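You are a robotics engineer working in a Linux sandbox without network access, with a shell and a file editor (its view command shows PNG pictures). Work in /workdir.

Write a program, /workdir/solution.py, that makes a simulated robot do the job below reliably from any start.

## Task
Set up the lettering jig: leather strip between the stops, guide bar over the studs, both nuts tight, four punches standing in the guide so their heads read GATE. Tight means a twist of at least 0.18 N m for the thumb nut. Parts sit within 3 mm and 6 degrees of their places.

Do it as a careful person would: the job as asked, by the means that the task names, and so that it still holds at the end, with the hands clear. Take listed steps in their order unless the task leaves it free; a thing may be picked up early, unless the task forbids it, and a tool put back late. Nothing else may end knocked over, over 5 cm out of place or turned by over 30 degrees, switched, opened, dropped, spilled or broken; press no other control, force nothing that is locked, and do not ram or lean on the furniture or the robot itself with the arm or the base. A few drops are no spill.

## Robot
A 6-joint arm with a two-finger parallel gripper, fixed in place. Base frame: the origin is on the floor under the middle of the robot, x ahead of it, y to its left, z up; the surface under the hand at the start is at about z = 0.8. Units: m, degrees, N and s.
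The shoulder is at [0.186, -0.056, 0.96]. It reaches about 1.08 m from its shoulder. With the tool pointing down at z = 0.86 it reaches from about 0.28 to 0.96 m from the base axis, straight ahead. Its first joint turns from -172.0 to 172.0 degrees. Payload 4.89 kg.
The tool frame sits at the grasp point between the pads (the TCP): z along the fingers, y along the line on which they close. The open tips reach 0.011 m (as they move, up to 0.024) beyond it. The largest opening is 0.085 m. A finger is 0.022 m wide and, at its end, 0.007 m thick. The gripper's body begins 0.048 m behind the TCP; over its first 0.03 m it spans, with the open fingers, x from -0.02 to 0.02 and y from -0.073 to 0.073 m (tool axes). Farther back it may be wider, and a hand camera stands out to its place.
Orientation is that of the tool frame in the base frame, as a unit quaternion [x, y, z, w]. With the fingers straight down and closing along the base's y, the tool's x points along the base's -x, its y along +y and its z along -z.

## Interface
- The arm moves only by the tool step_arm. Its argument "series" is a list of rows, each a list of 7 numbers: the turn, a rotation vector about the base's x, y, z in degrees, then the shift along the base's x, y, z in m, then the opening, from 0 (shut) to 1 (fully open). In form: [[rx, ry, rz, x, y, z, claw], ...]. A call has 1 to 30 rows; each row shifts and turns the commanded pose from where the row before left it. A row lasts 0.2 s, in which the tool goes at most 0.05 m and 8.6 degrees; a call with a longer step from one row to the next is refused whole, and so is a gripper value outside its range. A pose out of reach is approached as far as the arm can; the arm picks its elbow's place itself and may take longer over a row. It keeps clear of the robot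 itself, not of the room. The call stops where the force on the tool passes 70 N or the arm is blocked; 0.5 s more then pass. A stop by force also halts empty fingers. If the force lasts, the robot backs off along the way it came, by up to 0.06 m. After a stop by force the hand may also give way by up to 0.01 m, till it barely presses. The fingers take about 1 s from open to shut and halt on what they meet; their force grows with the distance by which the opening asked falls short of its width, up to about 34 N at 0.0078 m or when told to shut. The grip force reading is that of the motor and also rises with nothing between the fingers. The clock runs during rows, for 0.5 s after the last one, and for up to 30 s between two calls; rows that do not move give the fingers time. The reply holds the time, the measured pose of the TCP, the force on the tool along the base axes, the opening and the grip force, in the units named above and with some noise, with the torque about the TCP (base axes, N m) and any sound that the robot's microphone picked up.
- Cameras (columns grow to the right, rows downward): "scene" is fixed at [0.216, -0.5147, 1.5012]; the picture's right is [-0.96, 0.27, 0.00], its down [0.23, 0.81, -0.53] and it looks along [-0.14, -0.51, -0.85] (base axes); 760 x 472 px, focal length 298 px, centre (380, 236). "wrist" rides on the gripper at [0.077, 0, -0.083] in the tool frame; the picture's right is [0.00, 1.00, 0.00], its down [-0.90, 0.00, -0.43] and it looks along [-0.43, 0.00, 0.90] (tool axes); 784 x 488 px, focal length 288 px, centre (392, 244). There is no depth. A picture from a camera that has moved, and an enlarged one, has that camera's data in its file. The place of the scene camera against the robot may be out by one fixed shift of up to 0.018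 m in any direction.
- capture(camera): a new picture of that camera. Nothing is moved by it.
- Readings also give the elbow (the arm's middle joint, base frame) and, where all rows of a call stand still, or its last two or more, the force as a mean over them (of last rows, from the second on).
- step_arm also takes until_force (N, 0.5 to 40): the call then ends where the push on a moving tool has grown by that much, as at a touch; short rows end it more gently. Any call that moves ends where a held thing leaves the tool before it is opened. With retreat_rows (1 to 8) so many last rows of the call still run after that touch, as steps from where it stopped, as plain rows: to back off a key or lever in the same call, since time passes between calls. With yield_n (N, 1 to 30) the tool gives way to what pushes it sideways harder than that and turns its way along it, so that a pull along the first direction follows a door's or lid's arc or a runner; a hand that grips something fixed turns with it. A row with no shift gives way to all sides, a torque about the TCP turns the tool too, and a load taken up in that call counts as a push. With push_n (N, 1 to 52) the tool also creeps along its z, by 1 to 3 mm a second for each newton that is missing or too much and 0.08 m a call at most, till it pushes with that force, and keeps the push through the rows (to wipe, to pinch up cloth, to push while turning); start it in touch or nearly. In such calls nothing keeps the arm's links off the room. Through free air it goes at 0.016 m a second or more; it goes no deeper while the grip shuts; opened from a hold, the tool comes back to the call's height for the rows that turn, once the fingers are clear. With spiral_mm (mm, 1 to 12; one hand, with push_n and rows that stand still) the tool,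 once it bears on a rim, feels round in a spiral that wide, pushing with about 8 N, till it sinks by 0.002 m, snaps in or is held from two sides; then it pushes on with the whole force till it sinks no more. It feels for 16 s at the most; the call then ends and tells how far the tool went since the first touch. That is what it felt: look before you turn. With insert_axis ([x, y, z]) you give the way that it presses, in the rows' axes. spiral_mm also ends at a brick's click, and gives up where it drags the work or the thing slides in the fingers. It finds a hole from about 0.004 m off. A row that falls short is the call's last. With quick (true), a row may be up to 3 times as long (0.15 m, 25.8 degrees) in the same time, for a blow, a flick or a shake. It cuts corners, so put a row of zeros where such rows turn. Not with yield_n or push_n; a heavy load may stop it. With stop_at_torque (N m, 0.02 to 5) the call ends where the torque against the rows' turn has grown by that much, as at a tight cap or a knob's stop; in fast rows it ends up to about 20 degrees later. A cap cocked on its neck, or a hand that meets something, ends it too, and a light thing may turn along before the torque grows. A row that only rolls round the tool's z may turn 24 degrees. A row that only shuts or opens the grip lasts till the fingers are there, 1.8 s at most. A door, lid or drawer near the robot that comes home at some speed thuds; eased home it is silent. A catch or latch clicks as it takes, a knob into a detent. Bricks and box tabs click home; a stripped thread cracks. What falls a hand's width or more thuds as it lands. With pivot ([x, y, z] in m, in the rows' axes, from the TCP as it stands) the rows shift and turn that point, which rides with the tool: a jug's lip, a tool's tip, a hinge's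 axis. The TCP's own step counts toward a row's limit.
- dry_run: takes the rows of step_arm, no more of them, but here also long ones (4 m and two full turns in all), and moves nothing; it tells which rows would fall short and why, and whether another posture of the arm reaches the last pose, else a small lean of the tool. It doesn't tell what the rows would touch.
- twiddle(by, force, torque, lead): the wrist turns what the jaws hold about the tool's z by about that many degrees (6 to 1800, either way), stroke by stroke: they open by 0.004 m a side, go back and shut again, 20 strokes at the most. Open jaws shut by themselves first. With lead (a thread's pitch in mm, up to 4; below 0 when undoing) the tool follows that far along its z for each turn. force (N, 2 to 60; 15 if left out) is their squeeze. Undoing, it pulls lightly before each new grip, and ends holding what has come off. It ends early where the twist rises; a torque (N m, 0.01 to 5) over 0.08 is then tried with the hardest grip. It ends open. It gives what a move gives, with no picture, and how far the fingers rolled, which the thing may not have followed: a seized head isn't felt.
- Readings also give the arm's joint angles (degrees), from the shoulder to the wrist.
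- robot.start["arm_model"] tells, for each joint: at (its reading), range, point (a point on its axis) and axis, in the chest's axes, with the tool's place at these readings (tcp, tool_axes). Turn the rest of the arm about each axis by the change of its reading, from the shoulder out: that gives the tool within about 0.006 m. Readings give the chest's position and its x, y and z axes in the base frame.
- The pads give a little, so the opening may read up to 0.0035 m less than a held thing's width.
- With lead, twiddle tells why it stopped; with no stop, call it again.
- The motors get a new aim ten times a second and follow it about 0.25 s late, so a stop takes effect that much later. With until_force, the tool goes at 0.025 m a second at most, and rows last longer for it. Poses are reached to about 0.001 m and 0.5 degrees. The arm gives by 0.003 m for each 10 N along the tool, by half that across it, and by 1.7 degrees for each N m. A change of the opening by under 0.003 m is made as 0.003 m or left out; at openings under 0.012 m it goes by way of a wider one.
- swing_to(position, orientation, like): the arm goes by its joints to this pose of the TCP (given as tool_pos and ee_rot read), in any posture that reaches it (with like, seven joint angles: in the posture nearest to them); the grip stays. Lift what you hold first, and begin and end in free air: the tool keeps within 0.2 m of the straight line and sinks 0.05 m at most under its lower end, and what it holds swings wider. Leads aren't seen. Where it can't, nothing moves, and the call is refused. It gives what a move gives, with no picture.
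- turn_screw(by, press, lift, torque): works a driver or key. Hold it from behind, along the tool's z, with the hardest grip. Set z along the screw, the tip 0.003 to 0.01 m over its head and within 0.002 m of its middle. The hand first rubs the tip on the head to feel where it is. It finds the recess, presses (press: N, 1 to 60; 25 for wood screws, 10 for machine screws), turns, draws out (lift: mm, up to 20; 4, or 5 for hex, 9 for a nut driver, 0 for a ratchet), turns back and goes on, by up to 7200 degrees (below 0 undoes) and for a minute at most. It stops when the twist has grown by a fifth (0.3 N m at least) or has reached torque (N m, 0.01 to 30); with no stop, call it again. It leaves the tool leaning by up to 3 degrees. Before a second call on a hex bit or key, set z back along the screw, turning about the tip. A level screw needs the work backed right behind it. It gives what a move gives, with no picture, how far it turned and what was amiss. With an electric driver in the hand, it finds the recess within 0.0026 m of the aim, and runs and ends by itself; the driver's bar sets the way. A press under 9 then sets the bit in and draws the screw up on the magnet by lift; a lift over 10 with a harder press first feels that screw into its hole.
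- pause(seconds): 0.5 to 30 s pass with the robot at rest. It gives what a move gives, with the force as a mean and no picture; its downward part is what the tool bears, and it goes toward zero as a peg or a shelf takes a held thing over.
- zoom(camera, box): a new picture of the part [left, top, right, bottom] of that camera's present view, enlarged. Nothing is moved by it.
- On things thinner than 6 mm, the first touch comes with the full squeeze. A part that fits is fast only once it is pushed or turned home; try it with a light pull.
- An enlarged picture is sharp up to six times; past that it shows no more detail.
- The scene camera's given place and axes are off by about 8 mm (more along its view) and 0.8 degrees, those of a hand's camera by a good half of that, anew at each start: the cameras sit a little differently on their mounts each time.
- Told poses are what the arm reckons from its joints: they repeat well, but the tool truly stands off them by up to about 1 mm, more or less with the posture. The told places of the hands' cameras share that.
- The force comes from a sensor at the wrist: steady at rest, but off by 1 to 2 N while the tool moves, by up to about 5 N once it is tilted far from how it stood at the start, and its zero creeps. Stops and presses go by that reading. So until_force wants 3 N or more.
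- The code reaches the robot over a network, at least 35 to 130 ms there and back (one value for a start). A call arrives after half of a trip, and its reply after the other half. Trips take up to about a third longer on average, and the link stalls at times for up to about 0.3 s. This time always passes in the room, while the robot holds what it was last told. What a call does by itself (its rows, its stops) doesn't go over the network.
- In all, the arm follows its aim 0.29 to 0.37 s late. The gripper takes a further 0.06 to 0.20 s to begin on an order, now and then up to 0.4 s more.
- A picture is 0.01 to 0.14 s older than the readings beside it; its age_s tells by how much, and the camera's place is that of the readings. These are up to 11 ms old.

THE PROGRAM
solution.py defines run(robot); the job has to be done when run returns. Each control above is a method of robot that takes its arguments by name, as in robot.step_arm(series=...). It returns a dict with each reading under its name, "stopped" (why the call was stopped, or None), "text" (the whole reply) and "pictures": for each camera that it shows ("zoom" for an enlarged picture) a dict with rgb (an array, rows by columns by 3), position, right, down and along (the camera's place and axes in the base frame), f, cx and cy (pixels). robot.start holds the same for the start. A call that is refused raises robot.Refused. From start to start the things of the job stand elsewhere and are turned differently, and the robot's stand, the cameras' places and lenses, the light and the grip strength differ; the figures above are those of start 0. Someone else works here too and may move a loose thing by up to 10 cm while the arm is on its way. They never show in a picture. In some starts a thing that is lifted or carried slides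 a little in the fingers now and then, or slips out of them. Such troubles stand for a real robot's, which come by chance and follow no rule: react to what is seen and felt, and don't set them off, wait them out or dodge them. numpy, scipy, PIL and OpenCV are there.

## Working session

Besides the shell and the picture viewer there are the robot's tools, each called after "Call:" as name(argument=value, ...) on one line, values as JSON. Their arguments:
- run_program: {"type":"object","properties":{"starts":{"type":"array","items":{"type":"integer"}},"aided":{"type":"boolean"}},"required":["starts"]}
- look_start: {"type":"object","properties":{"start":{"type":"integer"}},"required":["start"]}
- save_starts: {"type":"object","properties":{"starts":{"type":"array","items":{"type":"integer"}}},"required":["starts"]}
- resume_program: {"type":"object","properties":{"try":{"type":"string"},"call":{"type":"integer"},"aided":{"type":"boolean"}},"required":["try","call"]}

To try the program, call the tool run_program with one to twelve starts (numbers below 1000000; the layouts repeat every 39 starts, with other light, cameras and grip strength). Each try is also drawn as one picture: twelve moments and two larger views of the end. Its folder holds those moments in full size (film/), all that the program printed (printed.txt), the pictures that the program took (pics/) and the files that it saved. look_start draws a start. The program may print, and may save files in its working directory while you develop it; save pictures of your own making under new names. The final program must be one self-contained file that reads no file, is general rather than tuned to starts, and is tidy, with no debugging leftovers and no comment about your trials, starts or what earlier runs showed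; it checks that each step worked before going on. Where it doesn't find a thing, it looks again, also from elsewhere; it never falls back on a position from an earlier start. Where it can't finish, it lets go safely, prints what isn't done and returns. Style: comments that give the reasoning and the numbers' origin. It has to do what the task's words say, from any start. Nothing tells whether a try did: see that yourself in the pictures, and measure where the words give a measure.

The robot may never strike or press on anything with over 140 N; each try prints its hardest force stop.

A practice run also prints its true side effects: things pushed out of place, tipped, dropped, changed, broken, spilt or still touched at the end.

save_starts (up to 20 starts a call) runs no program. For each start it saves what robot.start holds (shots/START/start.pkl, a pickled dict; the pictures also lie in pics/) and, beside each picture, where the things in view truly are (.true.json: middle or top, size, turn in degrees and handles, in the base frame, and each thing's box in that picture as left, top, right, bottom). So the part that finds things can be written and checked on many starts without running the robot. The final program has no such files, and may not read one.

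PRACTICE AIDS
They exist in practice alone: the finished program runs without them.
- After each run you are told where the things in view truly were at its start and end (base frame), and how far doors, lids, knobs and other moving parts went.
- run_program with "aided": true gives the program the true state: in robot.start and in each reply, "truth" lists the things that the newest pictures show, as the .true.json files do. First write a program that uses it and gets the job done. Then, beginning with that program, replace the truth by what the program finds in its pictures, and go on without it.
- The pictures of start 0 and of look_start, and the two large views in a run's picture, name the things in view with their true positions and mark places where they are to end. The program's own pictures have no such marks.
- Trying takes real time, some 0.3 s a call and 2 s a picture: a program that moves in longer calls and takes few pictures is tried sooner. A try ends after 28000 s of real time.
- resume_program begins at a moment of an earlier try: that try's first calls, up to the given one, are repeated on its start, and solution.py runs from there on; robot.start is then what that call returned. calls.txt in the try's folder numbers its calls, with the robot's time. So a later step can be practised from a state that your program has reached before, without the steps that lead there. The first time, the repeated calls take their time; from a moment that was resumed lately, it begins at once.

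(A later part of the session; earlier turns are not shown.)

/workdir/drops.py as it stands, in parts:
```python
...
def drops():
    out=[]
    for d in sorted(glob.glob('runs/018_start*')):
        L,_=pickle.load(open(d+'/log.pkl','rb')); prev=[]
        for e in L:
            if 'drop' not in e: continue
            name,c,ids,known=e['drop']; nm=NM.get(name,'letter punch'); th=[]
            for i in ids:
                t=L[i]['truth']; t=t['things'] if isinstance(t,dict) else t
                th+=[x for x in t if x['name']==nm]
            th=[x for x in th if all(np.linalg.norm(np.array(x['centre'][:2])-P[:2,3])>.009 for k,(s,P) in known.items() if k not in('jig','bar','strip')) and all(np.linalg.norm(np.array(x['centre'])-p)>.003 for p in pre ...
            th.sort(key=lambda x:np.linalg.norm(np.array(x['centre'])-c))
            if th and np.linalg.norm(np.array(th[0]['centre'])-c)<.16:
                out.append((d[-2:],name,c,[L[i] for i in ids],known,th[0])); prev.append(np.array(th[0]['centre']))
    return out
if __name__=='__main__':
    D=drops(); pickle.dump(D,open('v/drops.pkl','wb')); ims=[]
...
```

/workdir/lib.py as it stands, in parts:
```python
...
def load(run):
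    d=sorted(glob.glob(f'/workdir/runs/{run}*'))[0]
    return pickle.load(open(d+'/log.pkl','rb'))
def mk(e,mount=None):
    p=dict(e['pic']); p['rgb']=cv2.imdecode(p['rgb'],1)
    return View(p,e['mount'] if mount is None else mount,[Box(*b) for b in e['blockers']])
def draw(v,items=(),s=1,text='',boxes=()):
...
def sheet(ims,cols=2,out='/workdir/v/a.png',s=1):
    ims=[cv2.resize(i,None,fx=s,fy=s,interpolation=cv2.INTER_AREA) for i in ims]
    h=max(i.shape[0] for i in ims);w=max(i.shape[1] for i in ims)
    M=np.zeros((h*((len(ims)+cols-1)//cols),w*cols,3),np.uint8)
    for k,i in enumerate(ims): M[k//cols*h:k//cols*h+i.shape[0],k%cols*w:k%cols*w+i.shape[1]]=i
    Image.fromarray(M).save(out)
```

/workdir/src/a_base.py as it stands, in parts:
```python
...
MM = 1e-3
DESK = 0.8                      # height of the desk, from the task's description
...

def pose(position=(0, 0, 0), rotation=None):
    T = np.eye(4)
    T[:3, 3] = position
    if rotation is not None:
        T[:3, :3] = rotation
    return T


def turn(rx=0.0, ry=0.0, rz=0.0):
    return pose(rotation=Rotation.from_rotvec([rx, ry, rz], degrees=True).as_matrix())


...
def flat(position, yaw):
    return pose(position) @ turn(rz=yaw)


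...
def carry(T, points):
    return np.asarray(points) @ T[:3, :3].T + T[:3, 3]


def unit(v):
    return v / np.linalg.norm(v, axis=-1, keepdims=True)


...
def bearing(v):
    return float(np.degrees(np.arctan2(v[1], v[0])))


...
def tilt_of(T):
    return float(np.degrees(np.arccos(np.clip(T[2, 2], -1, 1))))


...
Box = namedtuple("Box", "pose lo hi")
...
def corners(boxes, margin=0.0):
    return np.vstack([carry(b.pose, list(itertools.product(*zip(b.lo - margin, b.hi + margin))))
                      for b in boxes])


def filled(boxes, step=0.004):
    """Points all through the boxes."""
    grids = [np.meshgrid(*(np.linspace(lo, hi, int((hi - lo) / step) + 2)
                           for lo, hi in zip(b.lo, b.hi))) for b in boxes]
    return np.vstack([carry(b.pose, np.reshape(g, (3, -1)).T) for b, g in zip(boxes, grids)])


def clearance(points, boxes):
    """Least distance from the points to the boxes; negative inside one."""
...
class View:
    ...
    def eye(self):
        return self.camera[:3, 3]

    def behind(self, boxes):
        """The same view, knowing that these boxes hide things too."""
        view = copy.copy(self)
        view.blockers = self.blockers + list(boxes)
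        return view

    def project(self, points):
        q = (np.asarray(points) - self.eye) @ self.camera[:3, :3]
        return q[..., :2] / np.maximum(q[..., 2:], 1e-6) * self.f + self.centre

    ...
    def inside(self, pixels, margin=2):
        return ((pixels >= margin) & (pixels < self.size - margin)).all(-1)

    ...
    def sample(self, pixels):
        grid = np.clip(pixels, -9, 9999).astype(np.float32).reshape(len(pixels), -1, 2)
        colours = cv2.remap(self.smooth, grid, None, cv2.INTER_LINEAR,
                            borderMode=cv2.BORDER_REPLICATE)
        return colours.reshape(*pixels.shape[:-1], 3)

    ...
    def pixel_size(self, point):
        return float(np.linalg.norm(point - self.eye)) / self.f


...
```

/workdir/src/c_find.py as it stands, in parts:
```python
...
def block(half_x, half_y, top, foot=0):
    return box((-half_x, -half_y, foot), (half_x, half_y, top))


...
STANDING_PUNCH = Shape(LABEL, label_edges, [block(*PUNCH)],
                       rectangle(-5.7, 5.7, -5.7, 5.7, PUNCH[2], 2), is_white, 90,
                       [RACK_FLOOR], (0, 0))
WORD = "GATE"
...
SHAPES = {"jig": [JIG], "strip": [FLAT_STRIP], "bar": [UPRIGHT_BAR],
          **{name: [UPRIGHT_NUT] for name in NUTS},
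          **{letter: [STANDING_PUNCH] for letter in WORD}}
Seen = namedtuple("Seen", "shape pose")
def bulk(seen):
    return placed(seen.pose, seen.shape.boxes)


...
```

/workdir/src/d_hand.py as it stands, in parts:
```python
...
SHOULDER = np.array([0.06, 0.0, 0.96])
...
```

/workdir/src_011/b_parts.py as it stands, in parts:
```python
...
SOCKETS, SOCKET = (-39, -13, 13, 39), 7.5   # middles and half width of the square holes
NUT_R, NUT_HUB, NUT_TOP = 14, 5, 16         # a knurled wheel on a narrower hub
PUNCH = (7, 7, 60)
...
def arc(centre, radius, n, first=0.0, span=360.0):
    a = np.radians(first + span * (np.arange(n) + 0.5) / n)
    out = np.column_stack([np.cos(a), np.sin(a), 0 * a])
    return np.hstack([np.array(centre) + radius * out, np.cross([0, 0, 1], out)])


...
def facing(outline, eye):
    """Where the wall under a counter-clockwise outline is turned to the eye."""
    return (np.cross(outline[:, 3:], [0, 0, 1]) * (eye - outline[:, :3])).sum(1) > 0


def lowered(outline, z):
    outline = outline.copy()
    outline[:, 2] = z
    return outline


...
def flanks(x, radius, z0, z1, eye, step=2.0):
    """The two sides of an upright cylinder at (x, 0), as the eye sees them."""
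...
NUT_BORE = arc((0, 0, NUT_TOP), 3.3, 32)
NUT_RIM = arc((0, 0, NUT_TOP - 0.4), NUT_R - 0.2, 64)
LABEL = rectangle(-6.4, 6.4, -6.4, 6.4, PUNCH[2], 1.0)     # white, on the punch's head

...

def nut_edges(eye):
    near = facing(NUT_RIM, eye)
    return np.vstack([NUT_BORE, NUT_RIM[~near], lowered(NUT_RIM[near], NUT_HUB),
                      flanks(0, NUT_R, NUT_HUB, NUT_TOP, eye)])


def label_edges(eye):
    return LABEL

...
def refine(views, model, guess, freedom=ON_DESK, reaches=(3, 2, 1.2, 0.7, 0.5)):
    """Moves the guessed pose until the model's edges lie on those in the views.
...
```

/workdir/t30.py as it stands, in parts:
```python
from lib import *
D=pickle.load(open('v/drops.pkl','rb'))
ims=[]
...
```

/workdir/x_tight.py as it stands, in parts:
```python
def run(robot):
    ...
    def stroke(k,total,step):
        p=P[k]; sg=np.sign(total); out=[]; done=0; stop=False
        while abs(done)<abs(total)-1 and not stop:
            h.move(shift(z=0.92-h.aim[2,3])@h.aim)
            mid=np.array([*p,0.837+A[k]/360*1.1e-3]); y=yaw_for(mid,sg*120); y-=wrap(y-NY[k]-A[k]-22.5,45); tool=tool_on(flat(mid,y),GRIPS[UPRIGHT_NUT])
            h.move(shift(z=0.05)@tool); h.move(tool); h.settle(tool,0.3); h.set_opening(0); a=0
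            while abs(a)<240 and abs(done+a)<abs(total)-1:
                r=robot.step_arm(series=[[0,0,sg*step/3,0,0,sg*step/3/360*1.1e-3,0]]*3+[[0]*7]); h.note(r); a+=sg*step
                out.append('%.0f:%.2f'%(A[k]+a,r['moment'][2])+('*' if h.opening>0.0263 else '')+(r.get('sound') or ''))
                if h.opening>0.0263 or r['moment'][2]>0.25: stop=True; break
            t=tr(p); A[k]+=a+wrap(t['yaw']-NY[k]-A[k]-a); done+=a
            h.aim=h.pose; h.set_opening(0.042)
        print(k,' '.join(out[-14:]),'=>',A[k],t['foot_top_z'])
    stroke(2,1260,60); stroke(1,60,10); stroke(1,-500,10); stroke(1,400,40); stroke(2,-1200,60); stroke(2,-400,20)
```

View /workdir/v/a.png

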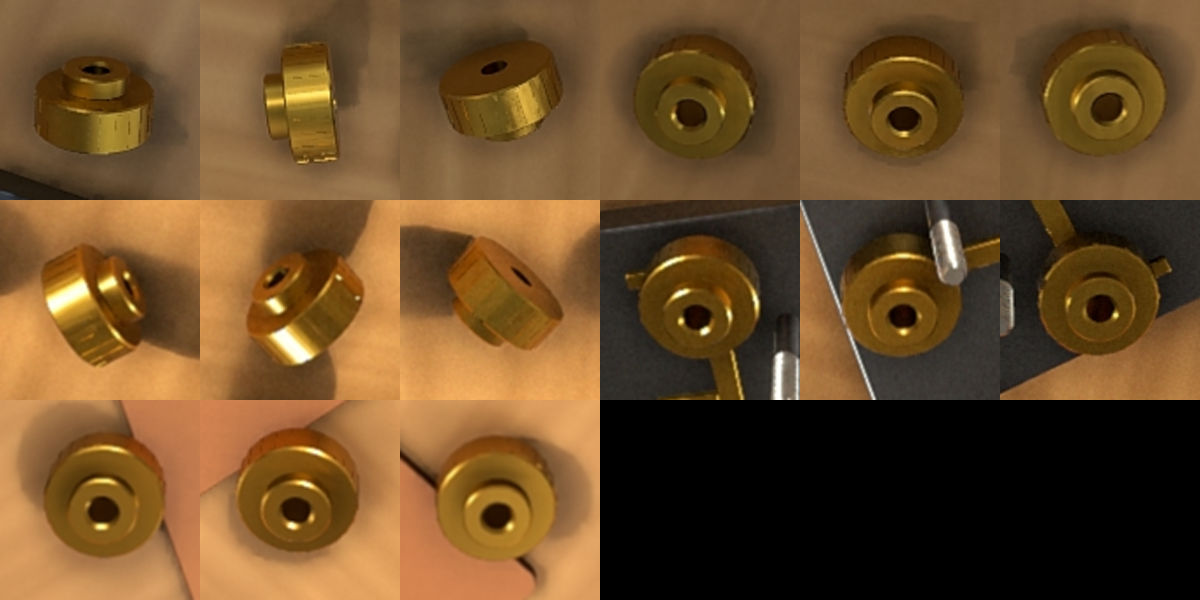

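```bash
cd /workdir && cp -r src src_018 && python3 - <<'EOF'
import re
p='src/b_parts.py'; s=open(p).read()
s=s.replace('''NUT_R, NUT_HUB, NUT_TOP = 14, 5, 16         # a knurled wheel on a narrower hub''','''NUT_R, NUT_TOP = 14, 16                     # a knurled wheel ...
HUB_R, NUT_HUB = 7.5, 5.5                   # ... on a narrower hub''')
s=s.replace('''def nut_edges(eye):
    near = facing(NUT_RIM, eye)
    return np.vstack([NUT_BORE, NUT_RIM[~near], lowered(NUT_RIM[near], NUT_HUB),
                      flanks(0, NUT_R, NUT_HUB, NUT_TOP, eye)])
''','''def nut_edges(eye):
    near = facing(NUT_RIM, eye)
    sides = flanks(0, NUT_R, NUT_HUB, NUT_TOP, eye)
    if eye[2] > NUT_TOP / 2:
        return np.vstack([sides, NUT_BORE, NUT_RIM[~near], lowered(NUT_RIM[near], NUT_HUB)])
    return np.vstack([sides, lowered(NUT_BORE, 0), HUB_RIM, NUT_RIM[near],
                      lowered(NUT_RIM[~near], NUT_HUB)])
''')
s=s.replace('''LABEL = rect''','''HUB_RIM = arc((0, 0, 0.2), HUB_R - 0.2, 32)
LABEL = rect''')
open(p,'w').write(s)
EOF
cat > t31.py <<'EOF'
from lib import *
import time,sys
CELL=0.004
class Relief:
    def __init__(self, boxes, floor, spread):
        self.levels=np.full((701,701),floor,np.float32)
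        tops=filled(boxes,0.003)
        np.maximum.at(self.levels,self.cells(tops),tops[:,2])
        self.levels=cv2.dilate(self.levels,cv2.getStructuringElement(cv2.MORPH_ELLIPSE,(2*spread+1,)*2))
    def cells(self,points):
        c=np.rint(points[...,:2]/CELL).astype(int)+350
        return c[...,0],c[...,1]
    def lift(self,points):
        return (self.levels[self.cells(points)]-points[...,2]).max(-1)

BINS=12
def edge_maps(view, size, reaches):
    image=view.smooth+1.5*(view.smooth-view.smooth.mean(2,keepdims=True))
    gx,gy=(cv2.Sobel(image,cv2.CV_32F,*d,scale=1/8) for d in((1,0),(0,1)))
    xx,yy,xy=(gx*gx).sum(2),(gy*gy).sum(2),(gx*gy).sum(2)
    maps=[]
    for a in np.arange(BINS)*2*np.pi/BINS:
        r=np.maximum(((yy-xx)*np.cos(a)-2*xy*np.sin(a))/(xx+yy+K**2),0).astype(np.float32)**2
        r=np.mean([cv2.dilate(r,cv2.getStructuringElement(cv2.MORPH_ELLIPSE,(2*int(k*MM/size)+1,)*2)) for k in reaches],0)
        maps.append(r-SUB*cv2.blur(r,(int(0.03/size),)*2))
    return np.array(maps)
K=4.0; SUB=0.7
def tumbled(views, shape, centre, radius, relief, rests, seed=0):
    rng=np.random.default_rng(seed)
    middle=corners(shape.boxes).mean(0)
    sights=unit(rng.normal(size=(400,3))).astype(np.float32)
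    table=[]
    for s in sights:
        e=shape.edges(middle/MM+300*s); e=e[np.linspace(0,len(e)-1,40).astype(int)]
        table.append(np.hstack([e[:,:3]*MM-middle,e[:,3:]]))
    table=np.array(table,np.float32)
    def merit(R,t,maps):
        total=0
        for view,m in zip(views,maps):
            C=view.camera[:3,:3]; Rc=(C.T@R).astype(np.float32); tc=((t-view.eye)@C).astype(np.float32)
            e=table[(-(tc[:,None]@Rc)[:,0]@sights.T).argmax(1)]
            p=e[...,:3]@Rc.transpose(0,2,1)+tc[:,None]; d=e[...,3:]@Rc.transpose(0,2,1)
            q=p[...,:2]/p[...,2:]; d=d[...,:2]-q*d[...,2:]
            b=np.rint(np.arctan2(d[...,1],d[...,0])*BINS/np.pi).astype(int)%BINS
            px=np.clip(np.rint(q*view.f+view.centre).astype(int),0,view.size-1)
            total=total+m[b,px[...,1],px[...,0]].mean(1)
        return total/len(views)
    body=filled(shape.boxes,max(0.01,shape.radius/6))-middle
    body=body[np.linspace(0,len(body)-1,min(len(body),60)).astype(int)]
    n=N
    R=(Rotation.from_rotvec(np.outer(rng.uniform(0,360,n),[0,0,1]),degrees=True)*Rotation.from_rotvec(rng.normal(size=(n,3))*rng.choice([0,12,25],(n,1)),degrees=True)*Rotation.from_rotvec(np.array(rests,float)[rng.integers(len(rests),size=n)],degrees=True)).as_matrix()
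    t=centre+np.column_stack([rng.uniform(-radius,radius,(n,2)),np.zeros(n)])
    t[:,2]+=relief.lift(body@R.transpose(0,2,1)+t[:,None])+rng.choice([0,0,0.006,-0.006],n)
    size=np.mean([v.pixel_size(centre) for v in views]); ext=np.linalg.norm(body,axis=1).max()
    keep=n
    for reaches,steps in (((1.5,3,5),((2000,3),(1000,2),(500,1.5))),((0.5,1,2),((300,1),(200,0.7),(100,0.5)))):
        maps=[edge_maps(v,size,reaches) for v in views]
        sc=np.hstack([merit(R[k:k+5000],t[k:k+5000],maps) for k in range(0,len(t),5000)])
        for keep,step in steps:
            o=np.argsort(-sc)[:keep]; R,t,sc=R[o],t[o],sc[o]
            for _ in range(12):
                R2=Rotation.from_rotvec(rng.normal(size=t.shape)*step*MM/ext).as_matrix()@R; t2=t+rng.normal(size=t.shape)*step*MM*0.7
                s2=merit(R2,t2,maps); b=s2>sc
                R[b],t[b],sc[b]=R2[b],t2[b],s2[b]
    out=[]
    for k in np.argsort(-sc):
        T=pose(t[k],R[k])@pose(-middle)
        if all(np.linalg.norm(t[k]-c)>0.004 or abs(T[:3,2]@P[:3,2]-1)>0.03 for _,c,P in out): out.append((sc[k],t[k],T))
    return out[:10],middle
N=60000
LOOSE_PUNCH=copy.copy(STANDING_PUNCH); LOOSE_PUNCH.edges=punch_edges
if __name__=='__main__':
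  D=pickle.load(open('v/drops.pkl','rb')); ims=[]
  for k,(d,name,c,es,known,t) in enumerate(D):
    if len(sys.argv)>1 and str(k) not in sys.argv[1:]: continue
    t0=time.time()
    shape=LOOSE_PUNCH if name in WORD else SHAPES[name][0]
    obs=[b for n,(s,P) in known.items() for b in bulk(Seen(globals()[s],P))]
    views=[mk(e) for e in es]; rack=[b for b in views[0].blockers if False]
    relief=Relief(obs+[Box(*b) for b in es[0]['blockers'][:0]],DESK,0)
    rests=[(0,0,0),(90,0,0),(90,0,0)] if name in WORD else [(0,0,0),(90,0,0),(180,0,0)] if 'nut' in name else [(0,0,0)]
    found,middle=tumbled(views,shape,c,0.1,relief,rests)
    t1=time.time(); vs=[v.behind(obs) for v in views]; res=[]
    for sc,tc,T in found:
        if clearance(tc[None],obs)<0.001: continue
        f=refine(vs,shape.edges,T,(8,8,8,4,4,4),(2,1.2,0.7,0.5)); res.append((f.support,sc,f))
    res.sort(key=lambda r:-r[0]); s,sc,f=res[0]; err=np.linalg.norm(carry(f.pose,middle)-t['centre'])*1e3
    other=[r[0] for r in res if np.linalg.norm(carry(r[2].pose,middle)-t['centre'])>0.006]
    print(k,name[:3],'tilt',t['tilt'],'%.0f err %.1f s %.2f sc %.2f other %.2f  %.0fs %.0fs'%(tilt_of(f.pose),err,s,sc,max(other,default=0),t1-t0,time.time()-t1),'BAD' if err>2.5 else '',flush=True)
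    if err>2.5: ims.append(draw(views[1],[(shape.edges,f.pose)],1,str(k)))
  if ims: sheet(ims[:9],3,s=0.6)
EOF
timeout 570 python3 t31.py 0 1 2 4 5 6 7 8 9 10 11 12 13 14 15 17 18 19 26 32 34 36
```

```text
0 str tilt 0 1 err 1.3 s 0.81 sc 0.67 other 0.60  3s 0s 
1 bar tilt 0 1 err 0.8 s 0.96 sc 0.44 other 0.59  3s 1s 
2 fir tilt 0 2 err 1.2 s 0.91 sc 0.79 other 0.00  3s 0s 
4 G tilt 90 92 err 1.5 s 0.88 sc 0.67 other 0.66  3s 1s 
5 A tilt 118 90 err 88.6 s 0.88 sc 0.58 other 0.88  3s 1s BAD
6 T tilt 90 90 err 2.5 s 0.72 sc 0.62 other 0.56  3s 1s 
7 E tilt 90 91 err 130.4 s 0.89 sc 0.67 other 0.89  3s 0s BAD
8 str tilt 12 19 err 1.2 s 0.92 sc 0.78 other 0.68  2s 0s 
9 bar tilt 4 3 err 1.2 s 0.97 sc 0.55 other 0.59  2s 1s 
10 fir tilt 90 90 err 1.4 s 0.83 sc 0.69 other 0.61  2s 0s 
11 sec tilt 180 177 err 1.5 s 0.86 sc 0.71 other 0.82  3s 0s 
12 A tilt 90 90 err 1.4 s 0.85 sc 0.67 other 0.62  4s 1s 
13 T tilt 72 109 err 1.5 s 0.87 sc 0.68 other 0.83  4s 1s 
14 E tilt 0 109 err 55.2 s 0.86 sc 0.66 other 0.86  4s 1s BAD
15 str tilt 10 10 err 0.7 s 0.93 sc 0.75 other 0.49  3s 1s 
17 fir tilt 90 90 err 0.4 s 0.81 sc 0.65 other 0.00  3s 0s 
18 sec tilt 180 178 err 0.6 s 0.82 sc 0.65 other 0.77  3s 0s 
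19 A tilt 90 90 err 0.7 s 0.81 sc 0.54 other 0.56  4s 1s 
26 A tilt 113 0 err 65.8 s 0.86 sc 0.69 other 0.86  3s 1s BAD
32 sec tilt 170 171 err 1.2 s 0.86 sc 0.70 other 0.00  3s 0s 
34 A tilt 15 90 err 42.6 s 0.78 sc 0.57 other 0.78  4s 1s BAD
36 E tilt 15 90 err 58.7 s 0.85 sc 0.59 other 0.85  4s 1s BAD
```

```bash
cd /workdir && python3 - <<'EOF'
s=open('t31.py').read()
s=s.replace("def edge_maps(view, size, reaches):","""def edge_maps(view, size, reaches, twins):
    free=np.ones(view.size[::-1],np.float32)
    for b in twins: cv2.fillConvexPoly(free,cv2.convexHull(view.project(corners([b],0.001)).clip(-5000,5000).astype(np.int32)),0)""")
s=s.replace(".astype(np.float32)**2\n",".astype(np.float32)**2*free\n")
s=s.replace("relief, rests, seed=0)","relief, rests, twins, seed=0)").replace("edge_maps(v,size,reaches)","edge_maps(v,size,reaches,twins)")
s=s[:s.index("if __name__")]+'''
if __name__=='__main__':
  D=pickle.load(open('v/drops.pkl','rb')); ims=[]; prev={}; racks={}
  for k,(d,name,c,es,known,t) in enumerate(D):
    t0=time.time()
    shape=LOOSE_PUNCH if name in WORD else SHAPES[name][0]
    if d not in racks: racks[d]=[block(18,18,15)._replace(pose=known[l][1]) for l in WORD if l in known]
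    kn={n:Seen(globals()[s],P) for n,(s,P) in known.items()}; kn.update(prev.setdefault(d,{}))
    obs=racks[d]+[b for s in kn.values() for b in bulk(s)]
    twins=[b for n,s in kn.items() if SHAPES[n]==SHAPES[name] for b in bulk(s)]
    views=[mk(e) for e in es]
    relief=Relief(obs,DESK,0)
    rests=[(0,0,0),(90,0,0),(90,0,0)] if name in WORD else [(0,0,0),(90,0,0),(180,0,0)] if 'nut' in name else [(0,0,0)]
    found,middle=tumbled(views,shape,c,0.1,relief,rests,twins)
    t1=time.time(); vs=[v.behind(obs) for v in views]; res=[]
    for sc,tc,T in found:
        f=refine(vs,shape.edges,T,(8,8,8,4,4,4),(2,1.2,0.7,0.5)); res.append((f.support,sc,f))
    res.sort(key=lambda r:-r[0]); s,sc,f=res[0]; err=np.linalg.norm(carry(f.pose,middle)-t['centre'])*1e3
    other=[r for r in res if np.linalg.norm(carry(r[2].pose,middle)-t['centre'])>0.006]
    tl=tilt_of(f.pose); bad=err>2.5 or min(abs(tl-t['tilt']),abs(180-tl-t['tilt']) if 'nut' not in name else 99)>4
    print(k,name[:3],'tilt',t['tilt'],'%.0f err %.1f s %.2f sc %.2f n %d'%(tl,err,s,sc,f.seen),'| other %.2f %.2f %d'%(other[0][0],other[0][1],other[0][2].seen) if other else '','BAD' if bad else '',flush=True)
    if err<6: prev[d][name]=Seen(shape,f.pose)
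    if bad or (other and other[0][0]>s-0.1): 
        v=views[1]; p=v.project(np.array(t['centre'])); im=draw(v,[(shape.edges,f.pose)]+([(shape.edges,other[0][2].pose)] if other else []),1)
        im=cv2.getRectSubPix(im,(300,300),tuple(map(float,np.clip(p,0,v.size-1)))); cv2.putText(im,str(k),(4,14),0,.5,(255,255,0),1); ims.append(im)
  if ims: sheet(ims[:16],4)
'''
open('t31.py','w').write(s)
EOF
timeout 570 python3 t31.py
```

```text
0 str tilt 0 1 err 1.3 s 0.81 sc 0.67 n 450 | other 0.60 0.39 450 
1 bar tilt 0 1 err 0.8 s 0.96 sc 0.61 n 1108 | other 0.65 0.45 1122 
2 fir tilt 0 1 err 1.1 s 0.92 sc 0.73 n 318  
3 sec tilt 0 2 err 1.3 s 0.92 sc 0.76 n 318  
4 G tilt 90 90 err 2.0 s 0.87 sc 0.56 n 626 | other 0.53 0.47 648 
5 A tilt 118 61 err 1.9 s 0.81 sc 0.63 n 648 | other 0.57 0.45 626 
6 T tilt 90 90 err 1.2 s 0.73 sc 0.63 n 648 | other 0.57 0.47 577 
7 E tilt 90 93 err 0.9 s 0.82 sc 0.49 n 543  
8 str tilt 12 8 err 111.9 s 0.97 sc 0.48 n 84 | other 0.97 0.48 84 BAD
9 bar tilt 4 3 err 1.2 s 0.97 sc 0.56 n 1108 | other 0.59 0.49 1069 
10 fir tilt 90 90 err 1.4 s 0.83 sc 0.68 n 350 | other 0.63 0.52 318 
11 sec tilt 180 177 err 1.5 s 0.86 sc 0.70 n 414  
12 A tilt 90 90 err 1.3 s 0.81 sc 0.68 n 626 | other 0.63 0.50 587 
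13 T tilt 72 72 err 1.2 s 0.83 sc 0.67 n 624 | other 0.73 0.50 574 
14 E tilt 0 1 err 1.2 s 0.73 sc 0.51 n 628 | other 0.46 0.45 547 
15 str tilt 10 10 err 0.7 s 0.93 sc 0.75 n 450 | other 0.49 0.45 450 
16 bar tilt 0 0 err 0.5 s 0.97 sc 0.72 n 1123 | other 0.62 0.46 1086 
17 fir tilt 90 90 err 0.4 s 0.81 sc 0.64 n 382 | other 0.62 0.48 350 
18 sec tilt 180 178 err 0.6 s 0.82 sc 0.65 n 403  
19 A tilt 90 90 err 0.7 s 0.81 sc 0.61 n 626 | other 0.65 0.48 604 
20 E tilt 0 0 err 0.8 s 0.72 sc 0.54 n 648 | other 0.72 0.56 648 
21 str tilt 0 1 err 1.2 s 0.86 sc 0.46 n 450 | other 0.61 0.47 450 
22 bar tilt 0 0 err 1.6 s 0.98 sc 0.47 n 918 | other 0.62 0.42 1057 
23 fir tilt 0 1 err 1.8 s 0.93 sc 0.75 n 318  
24 sec tilt 0 1 err 1.9 s 0.92 sc 0.77 n 318  
25 G tilt 0 0 err 0.8 s 0.86 sc 0.53 n 648 | other 0.55 0.47 386 
26 A tilt 113 114 err 0.3 s 0.85 sc 0.66 n 613 | other 0.61 0.47 439 
27 T tilt 90 92 err 2.2 s 0.83 sc 0.72 n 647 | other 0.63 0.49 552 
28 E tilt 0 0 err 1.3 s 0.81 sc 0.59 n 613 | other 0.56 0.44 387 
29 str tilt 0 8 err 1.3 s 0.89 sc 0.73 n 433 | other 0.55 0.45 446 BAD
30 bar tilt 180 0 err 0.9 s 0.98 sc 0.73 n 1107 | other 0.60 0.48 1106 
31 fir tilt 0 2 err 0.7 s 0.93 sc 0.68 n 318  
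32 sec tilt 170 171 err 1.2 s 0.86 sc 0.70 n 368  
33 G tilt 0 0 err 0.8 s 0.90 sc 0.66 n 648 | other 0.72 0.54 632 
34 A tilt 15 15 err 1.3 s 0.90 sc 0.56 n 486 | other 0.70 0.53 648 
35 T tilt 90 90 err 0.7 s 0.81 sc 0.53 n 566 | other 0.75 0.55 625 
36 E tilt 15 15 err 0.6 s 0.70 sc 0.58 n 648 | other 0.55 0.36 587 
37 fir tilt 0 2 err 1.2 s 0.91 sc 0.69 n 318  
38 sec tilt 0 1 err 1.4 s 0.92 sc 0.78 n 318  
39 G tilt 90 90 err 1.2 s 0.82 sc 0.65 n 626 | other 0.45 0.46 648 
40 A tilt 0 0 err 2.2 s 0.82 sc 0.58 n 648 | other 0.59 0.36 190 
41 T tilt 90 87 err 2.2 s 0.83 sc 0.56 n 626 | other 0.46 0.51 626 
42 E tilt 0 0 err 55.5 s 0.83 sc 0.58 n 648 | other 0.83 0.58 648 BAD
43 str tilt 12 13 err 1.3 s 0.86 sc 0.68 n 450 | other 0.64 0.46 430 
44 bar tilt 0 1 err 0.5 s 0.97 sc 0.72 n 1107 | other 0.62 0.47 1117 
45 fir tilt 0 1 err 1.6 s 0.90 sc 0.70 n 318  
```

View /workdir/v/a.png

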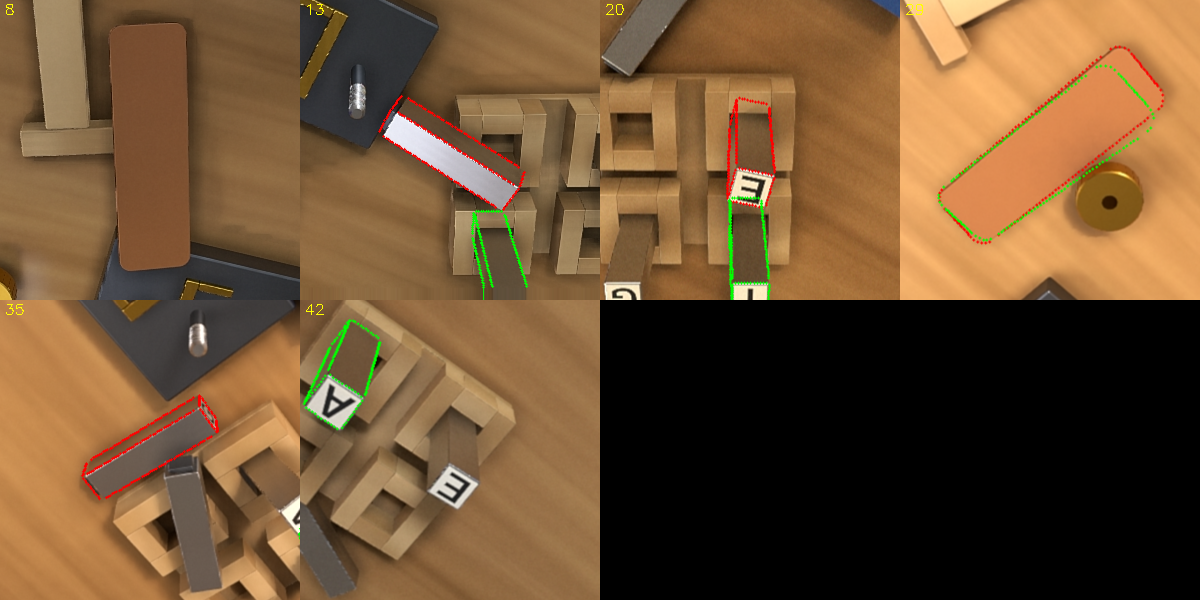

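```bash
cd /workdir && cat > t32.py <<'EOF'
from lib import *
import json
ims=[]
for s in range(39):
    th={}
    for f in glob.glob(f'shots/{s}/**/*.true.json',recursive=True):
        t=json.load(open(f)); t=t['things'] if isinstance(t,dict) else t
        for x in t: th[(x['name'],tuple(x.get('centre',x.get('top',[0]))))]=x
    im=np.full((190,200,3),255,np.uint8)
    jig=[x for x in th.values() if 'jig' in x['name']]
    if not jig: continue
    c=np.array(jig[0]['centre']); a=bearing(c-SHOULDER); R=turn(rz=-a)
    def px(p): q=carry(R,np.array(p)-c); return np.stack([100-q[...,1]*220,85-q[...,0]*220],-1)
    for x in th.values():
        if 'size' not in x or 'centre' not in x: continue
        sz=np.array(x['size'])/2; P=carry(flat(x['centre'],x.get('yaw',0)),np.array([[1,1,0],[-1,1,0],[-1,-1,0],[1,-1,0]])*sz)
        n=x['name']; col=(0,0,0) if 'jig' in n else (0,0,255) if 'bar' in n else (200,160,0) if 'nut' in n else (160,80,0) if 'strip' in n else (0,160,0) if 'punch' in n else (255,0,0)
        cv2.polylines(im,[px(P).astype(np.int32)],True,col,1)
        if col==(255,0,0): cv2.putText(im,n.split()[-1][:5]+'%d'%(x['foot_top_z'][1]*1e3-800),tuple(map(int,px(np.array(x['centre'])))),0,.3,(200,0,0),1)
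    cv2.putText(im,'%d r%.2f'%(s,np.linalg.norm((c-SHOULDER)[:2])),(2,185),0,.35,(0,0,0),1); im[0]=0; im[:,0]=0
    ims.append(im)
sheet(ims,8)
EOF
python3 t32.py
```

```text
(no output)
```

View /workdir/v/a.png

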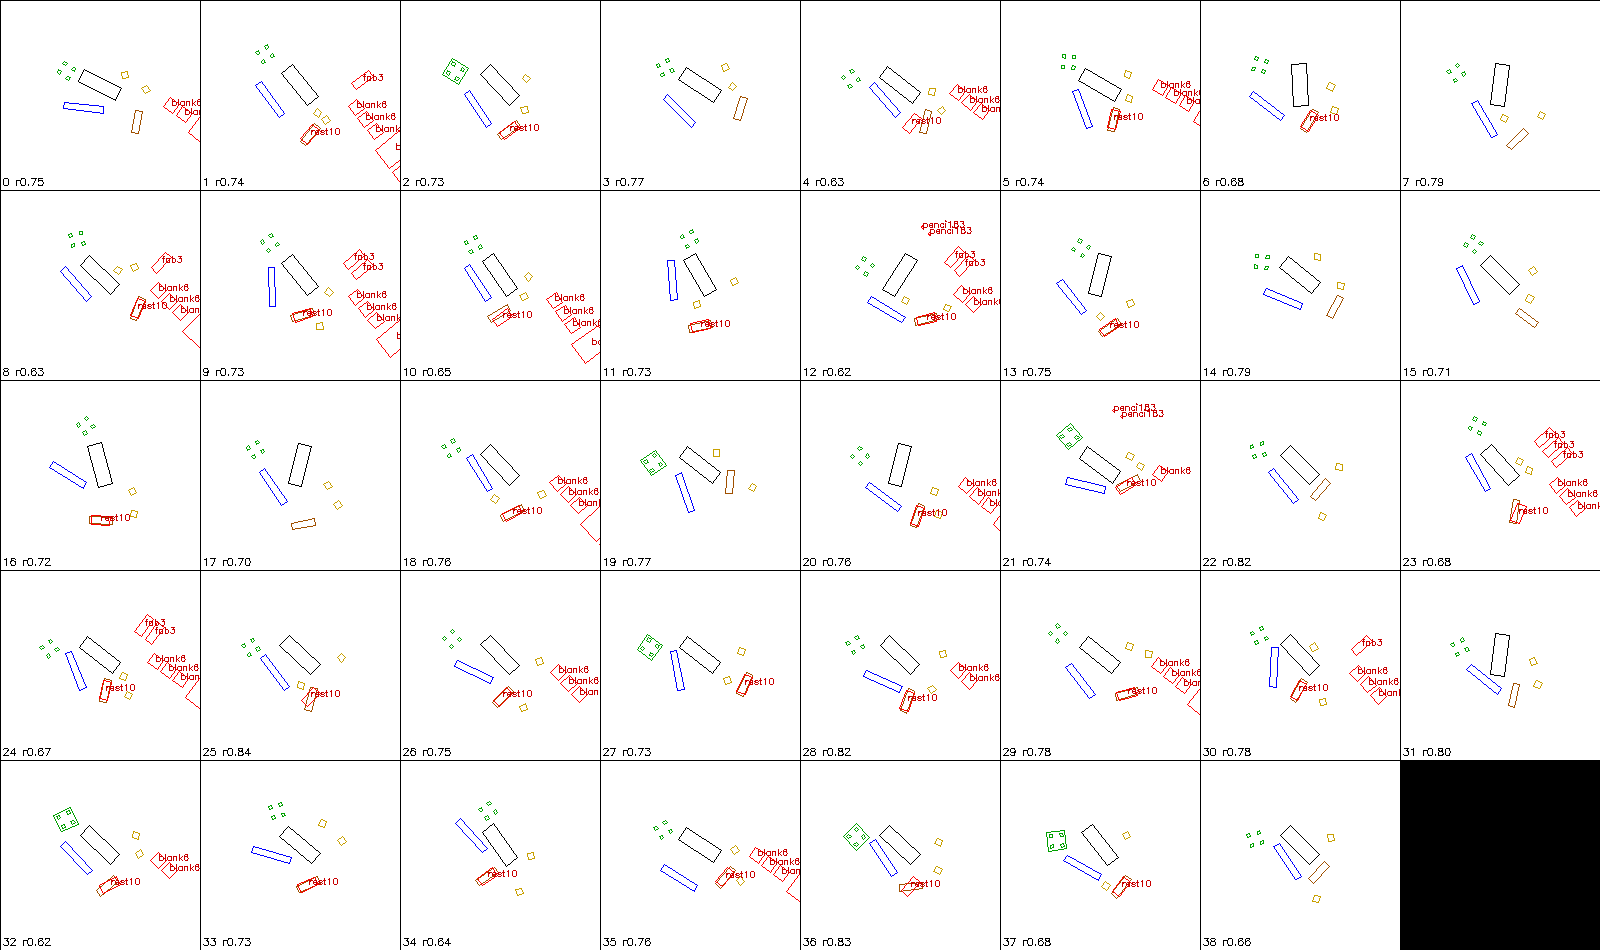

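```bash
cd /workdir && cat > t33.py <<'EOF'
from lib import *
ims=[]
for s in (0,3,9,12,21,25):
    f=glob.glob(f'shots/{s}/**/*scene.png',recursive=True)[0]
    ims.append(np.array(Image.open(f).convert('RGB').resize((640,398))))
sheet(ims,2)
EOF
python3 t33.py
```

```text
(no output)
```

View /workdir/v/a.png

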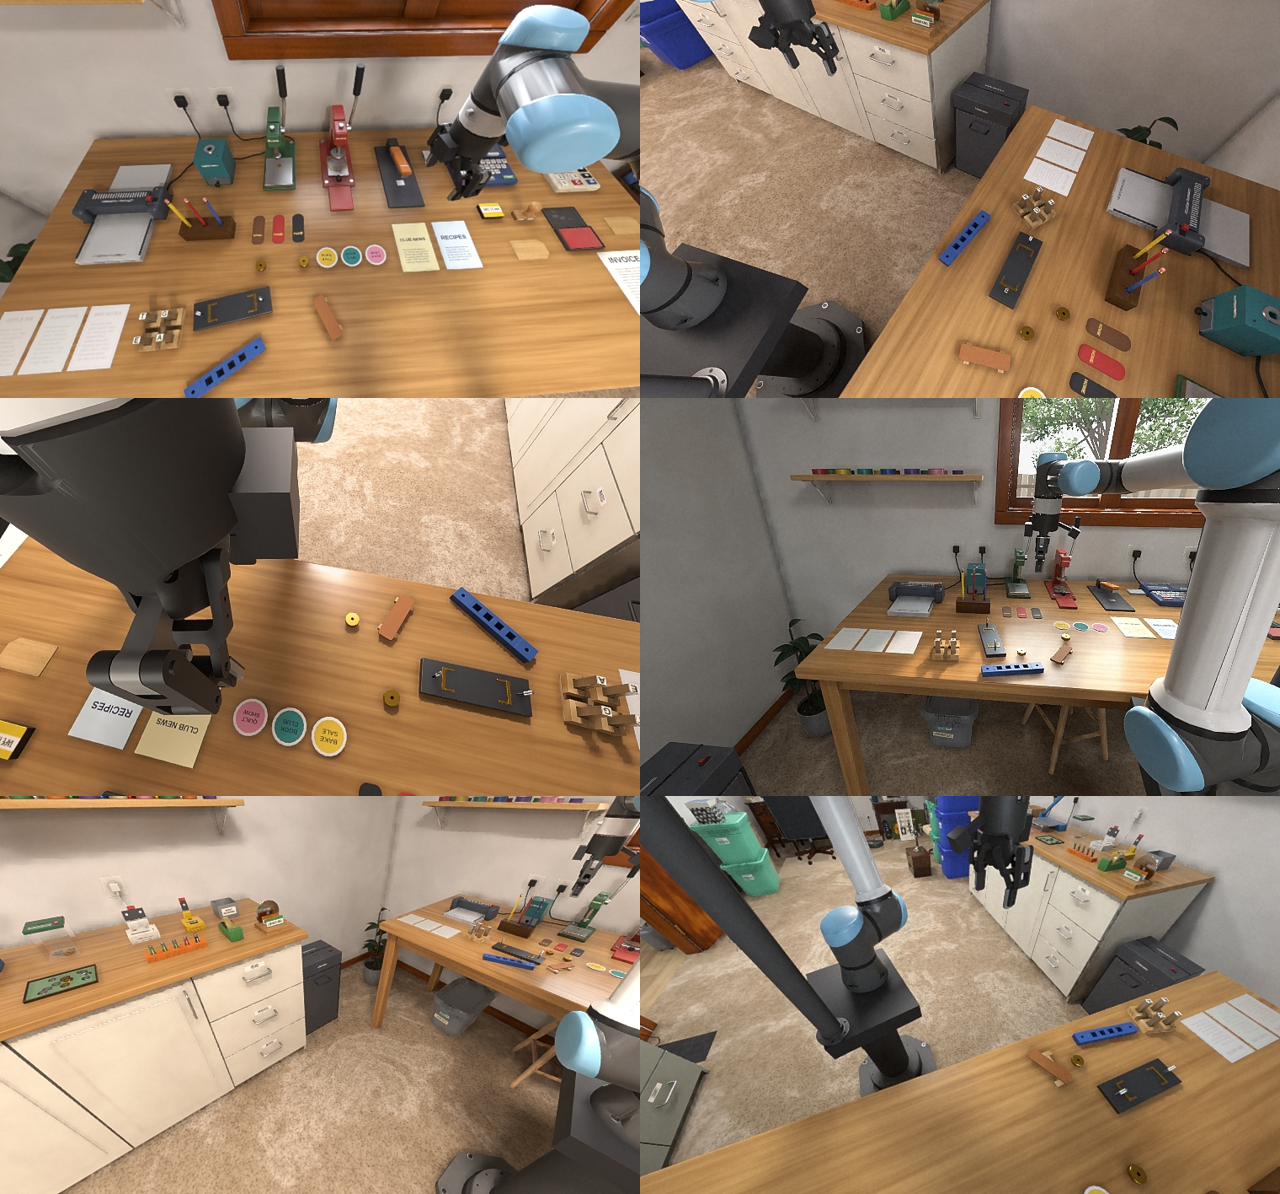

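```bash
cd /workdir && cat > t34.py <<'EOF'
from lib import *
GRID,H=0.004,350
PLAN=np.dstack([*np.meshgrid(*[np.arange(-H,H+1)*GRID]*2,indexing='ij'),np.full((2*H+1,)*2,DESK)])
def bare_desk(view,centre):
    pixels=view.project(PLAN); inside=view.inside(pixels)
    light=np.log(view.sample(pixels)+15)
    hue=cv2.blur(light-light.mean(2,keepdims=True),(3,3))
    near=inside&(np.linalg.norm(PLAN-centre,axis=2)<0.2)
    off=np.linalg.norm(hue-np.median(hue[near],0),axis=2)
    steps=cv2.morphologyEx(light.mean(2),cv2.MORPH_GRADIENT,np.ones((3,3)))
    return inside&(off<0.16)&(steps<0.22),view.sample(pixels)*inside[...,None]
ims=[]
for d in sorted(glob.glob('runs/018_start*')+glob.glob('runs/012_start*')+glob.glob('runs/011_start*')):
    L,_=pickle.load(open(d+'/log.pkl','rb'))
    w=[e for e in L if e['pic']['f']<420 and e['pic']['position'][2]>1.15]
    v=mk(w[1]); c=carry(v.camera,[0,0,.44]); c[2]=DESK
    b,im=bare_desk(v,c)
    b=cv2.morphologyEx(b.astype(np.uint8),cv2.MORPH_CLOSE,np.ones((2,2)))
    room=cv2.distanceTransform(b,cv2.DIST_L2,5)*GRID
    r=np.linalg.norm((PLAN-SHOULDER)[...,:2],axis=2)
    sc=np.minimum(room,0.12)-0.1*np.linalg.norm(PLAN-c,axis=2)-((r<.45)|(r>.8))
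    i,j=np.unravel_index(sc.argmax(),sc.shape)
    im=im.astype(np.uint8); im[b==0]=im[b==0]//2+[0,0,100]; im=np.ascontiguousarray(im); cv2.circle(im,(int(j),int(i)),int(room[i,j]/GRID),(0,255,0),1)
    im=cv2.getRectSubPix(im,(300,300),(float(c[1]/GRID+H),float(c[0]/GRID+H))); cv2.putText(im,d[-2:]+' %.0f r%.2f'%(room[i,j]*1e3,r[i,j]),(3,12),0,.45,(255,255,0),1); ims.append(im)
sheet(ims[:12],4)
EOF
python3 t34.py
```

```text
(no output)
```

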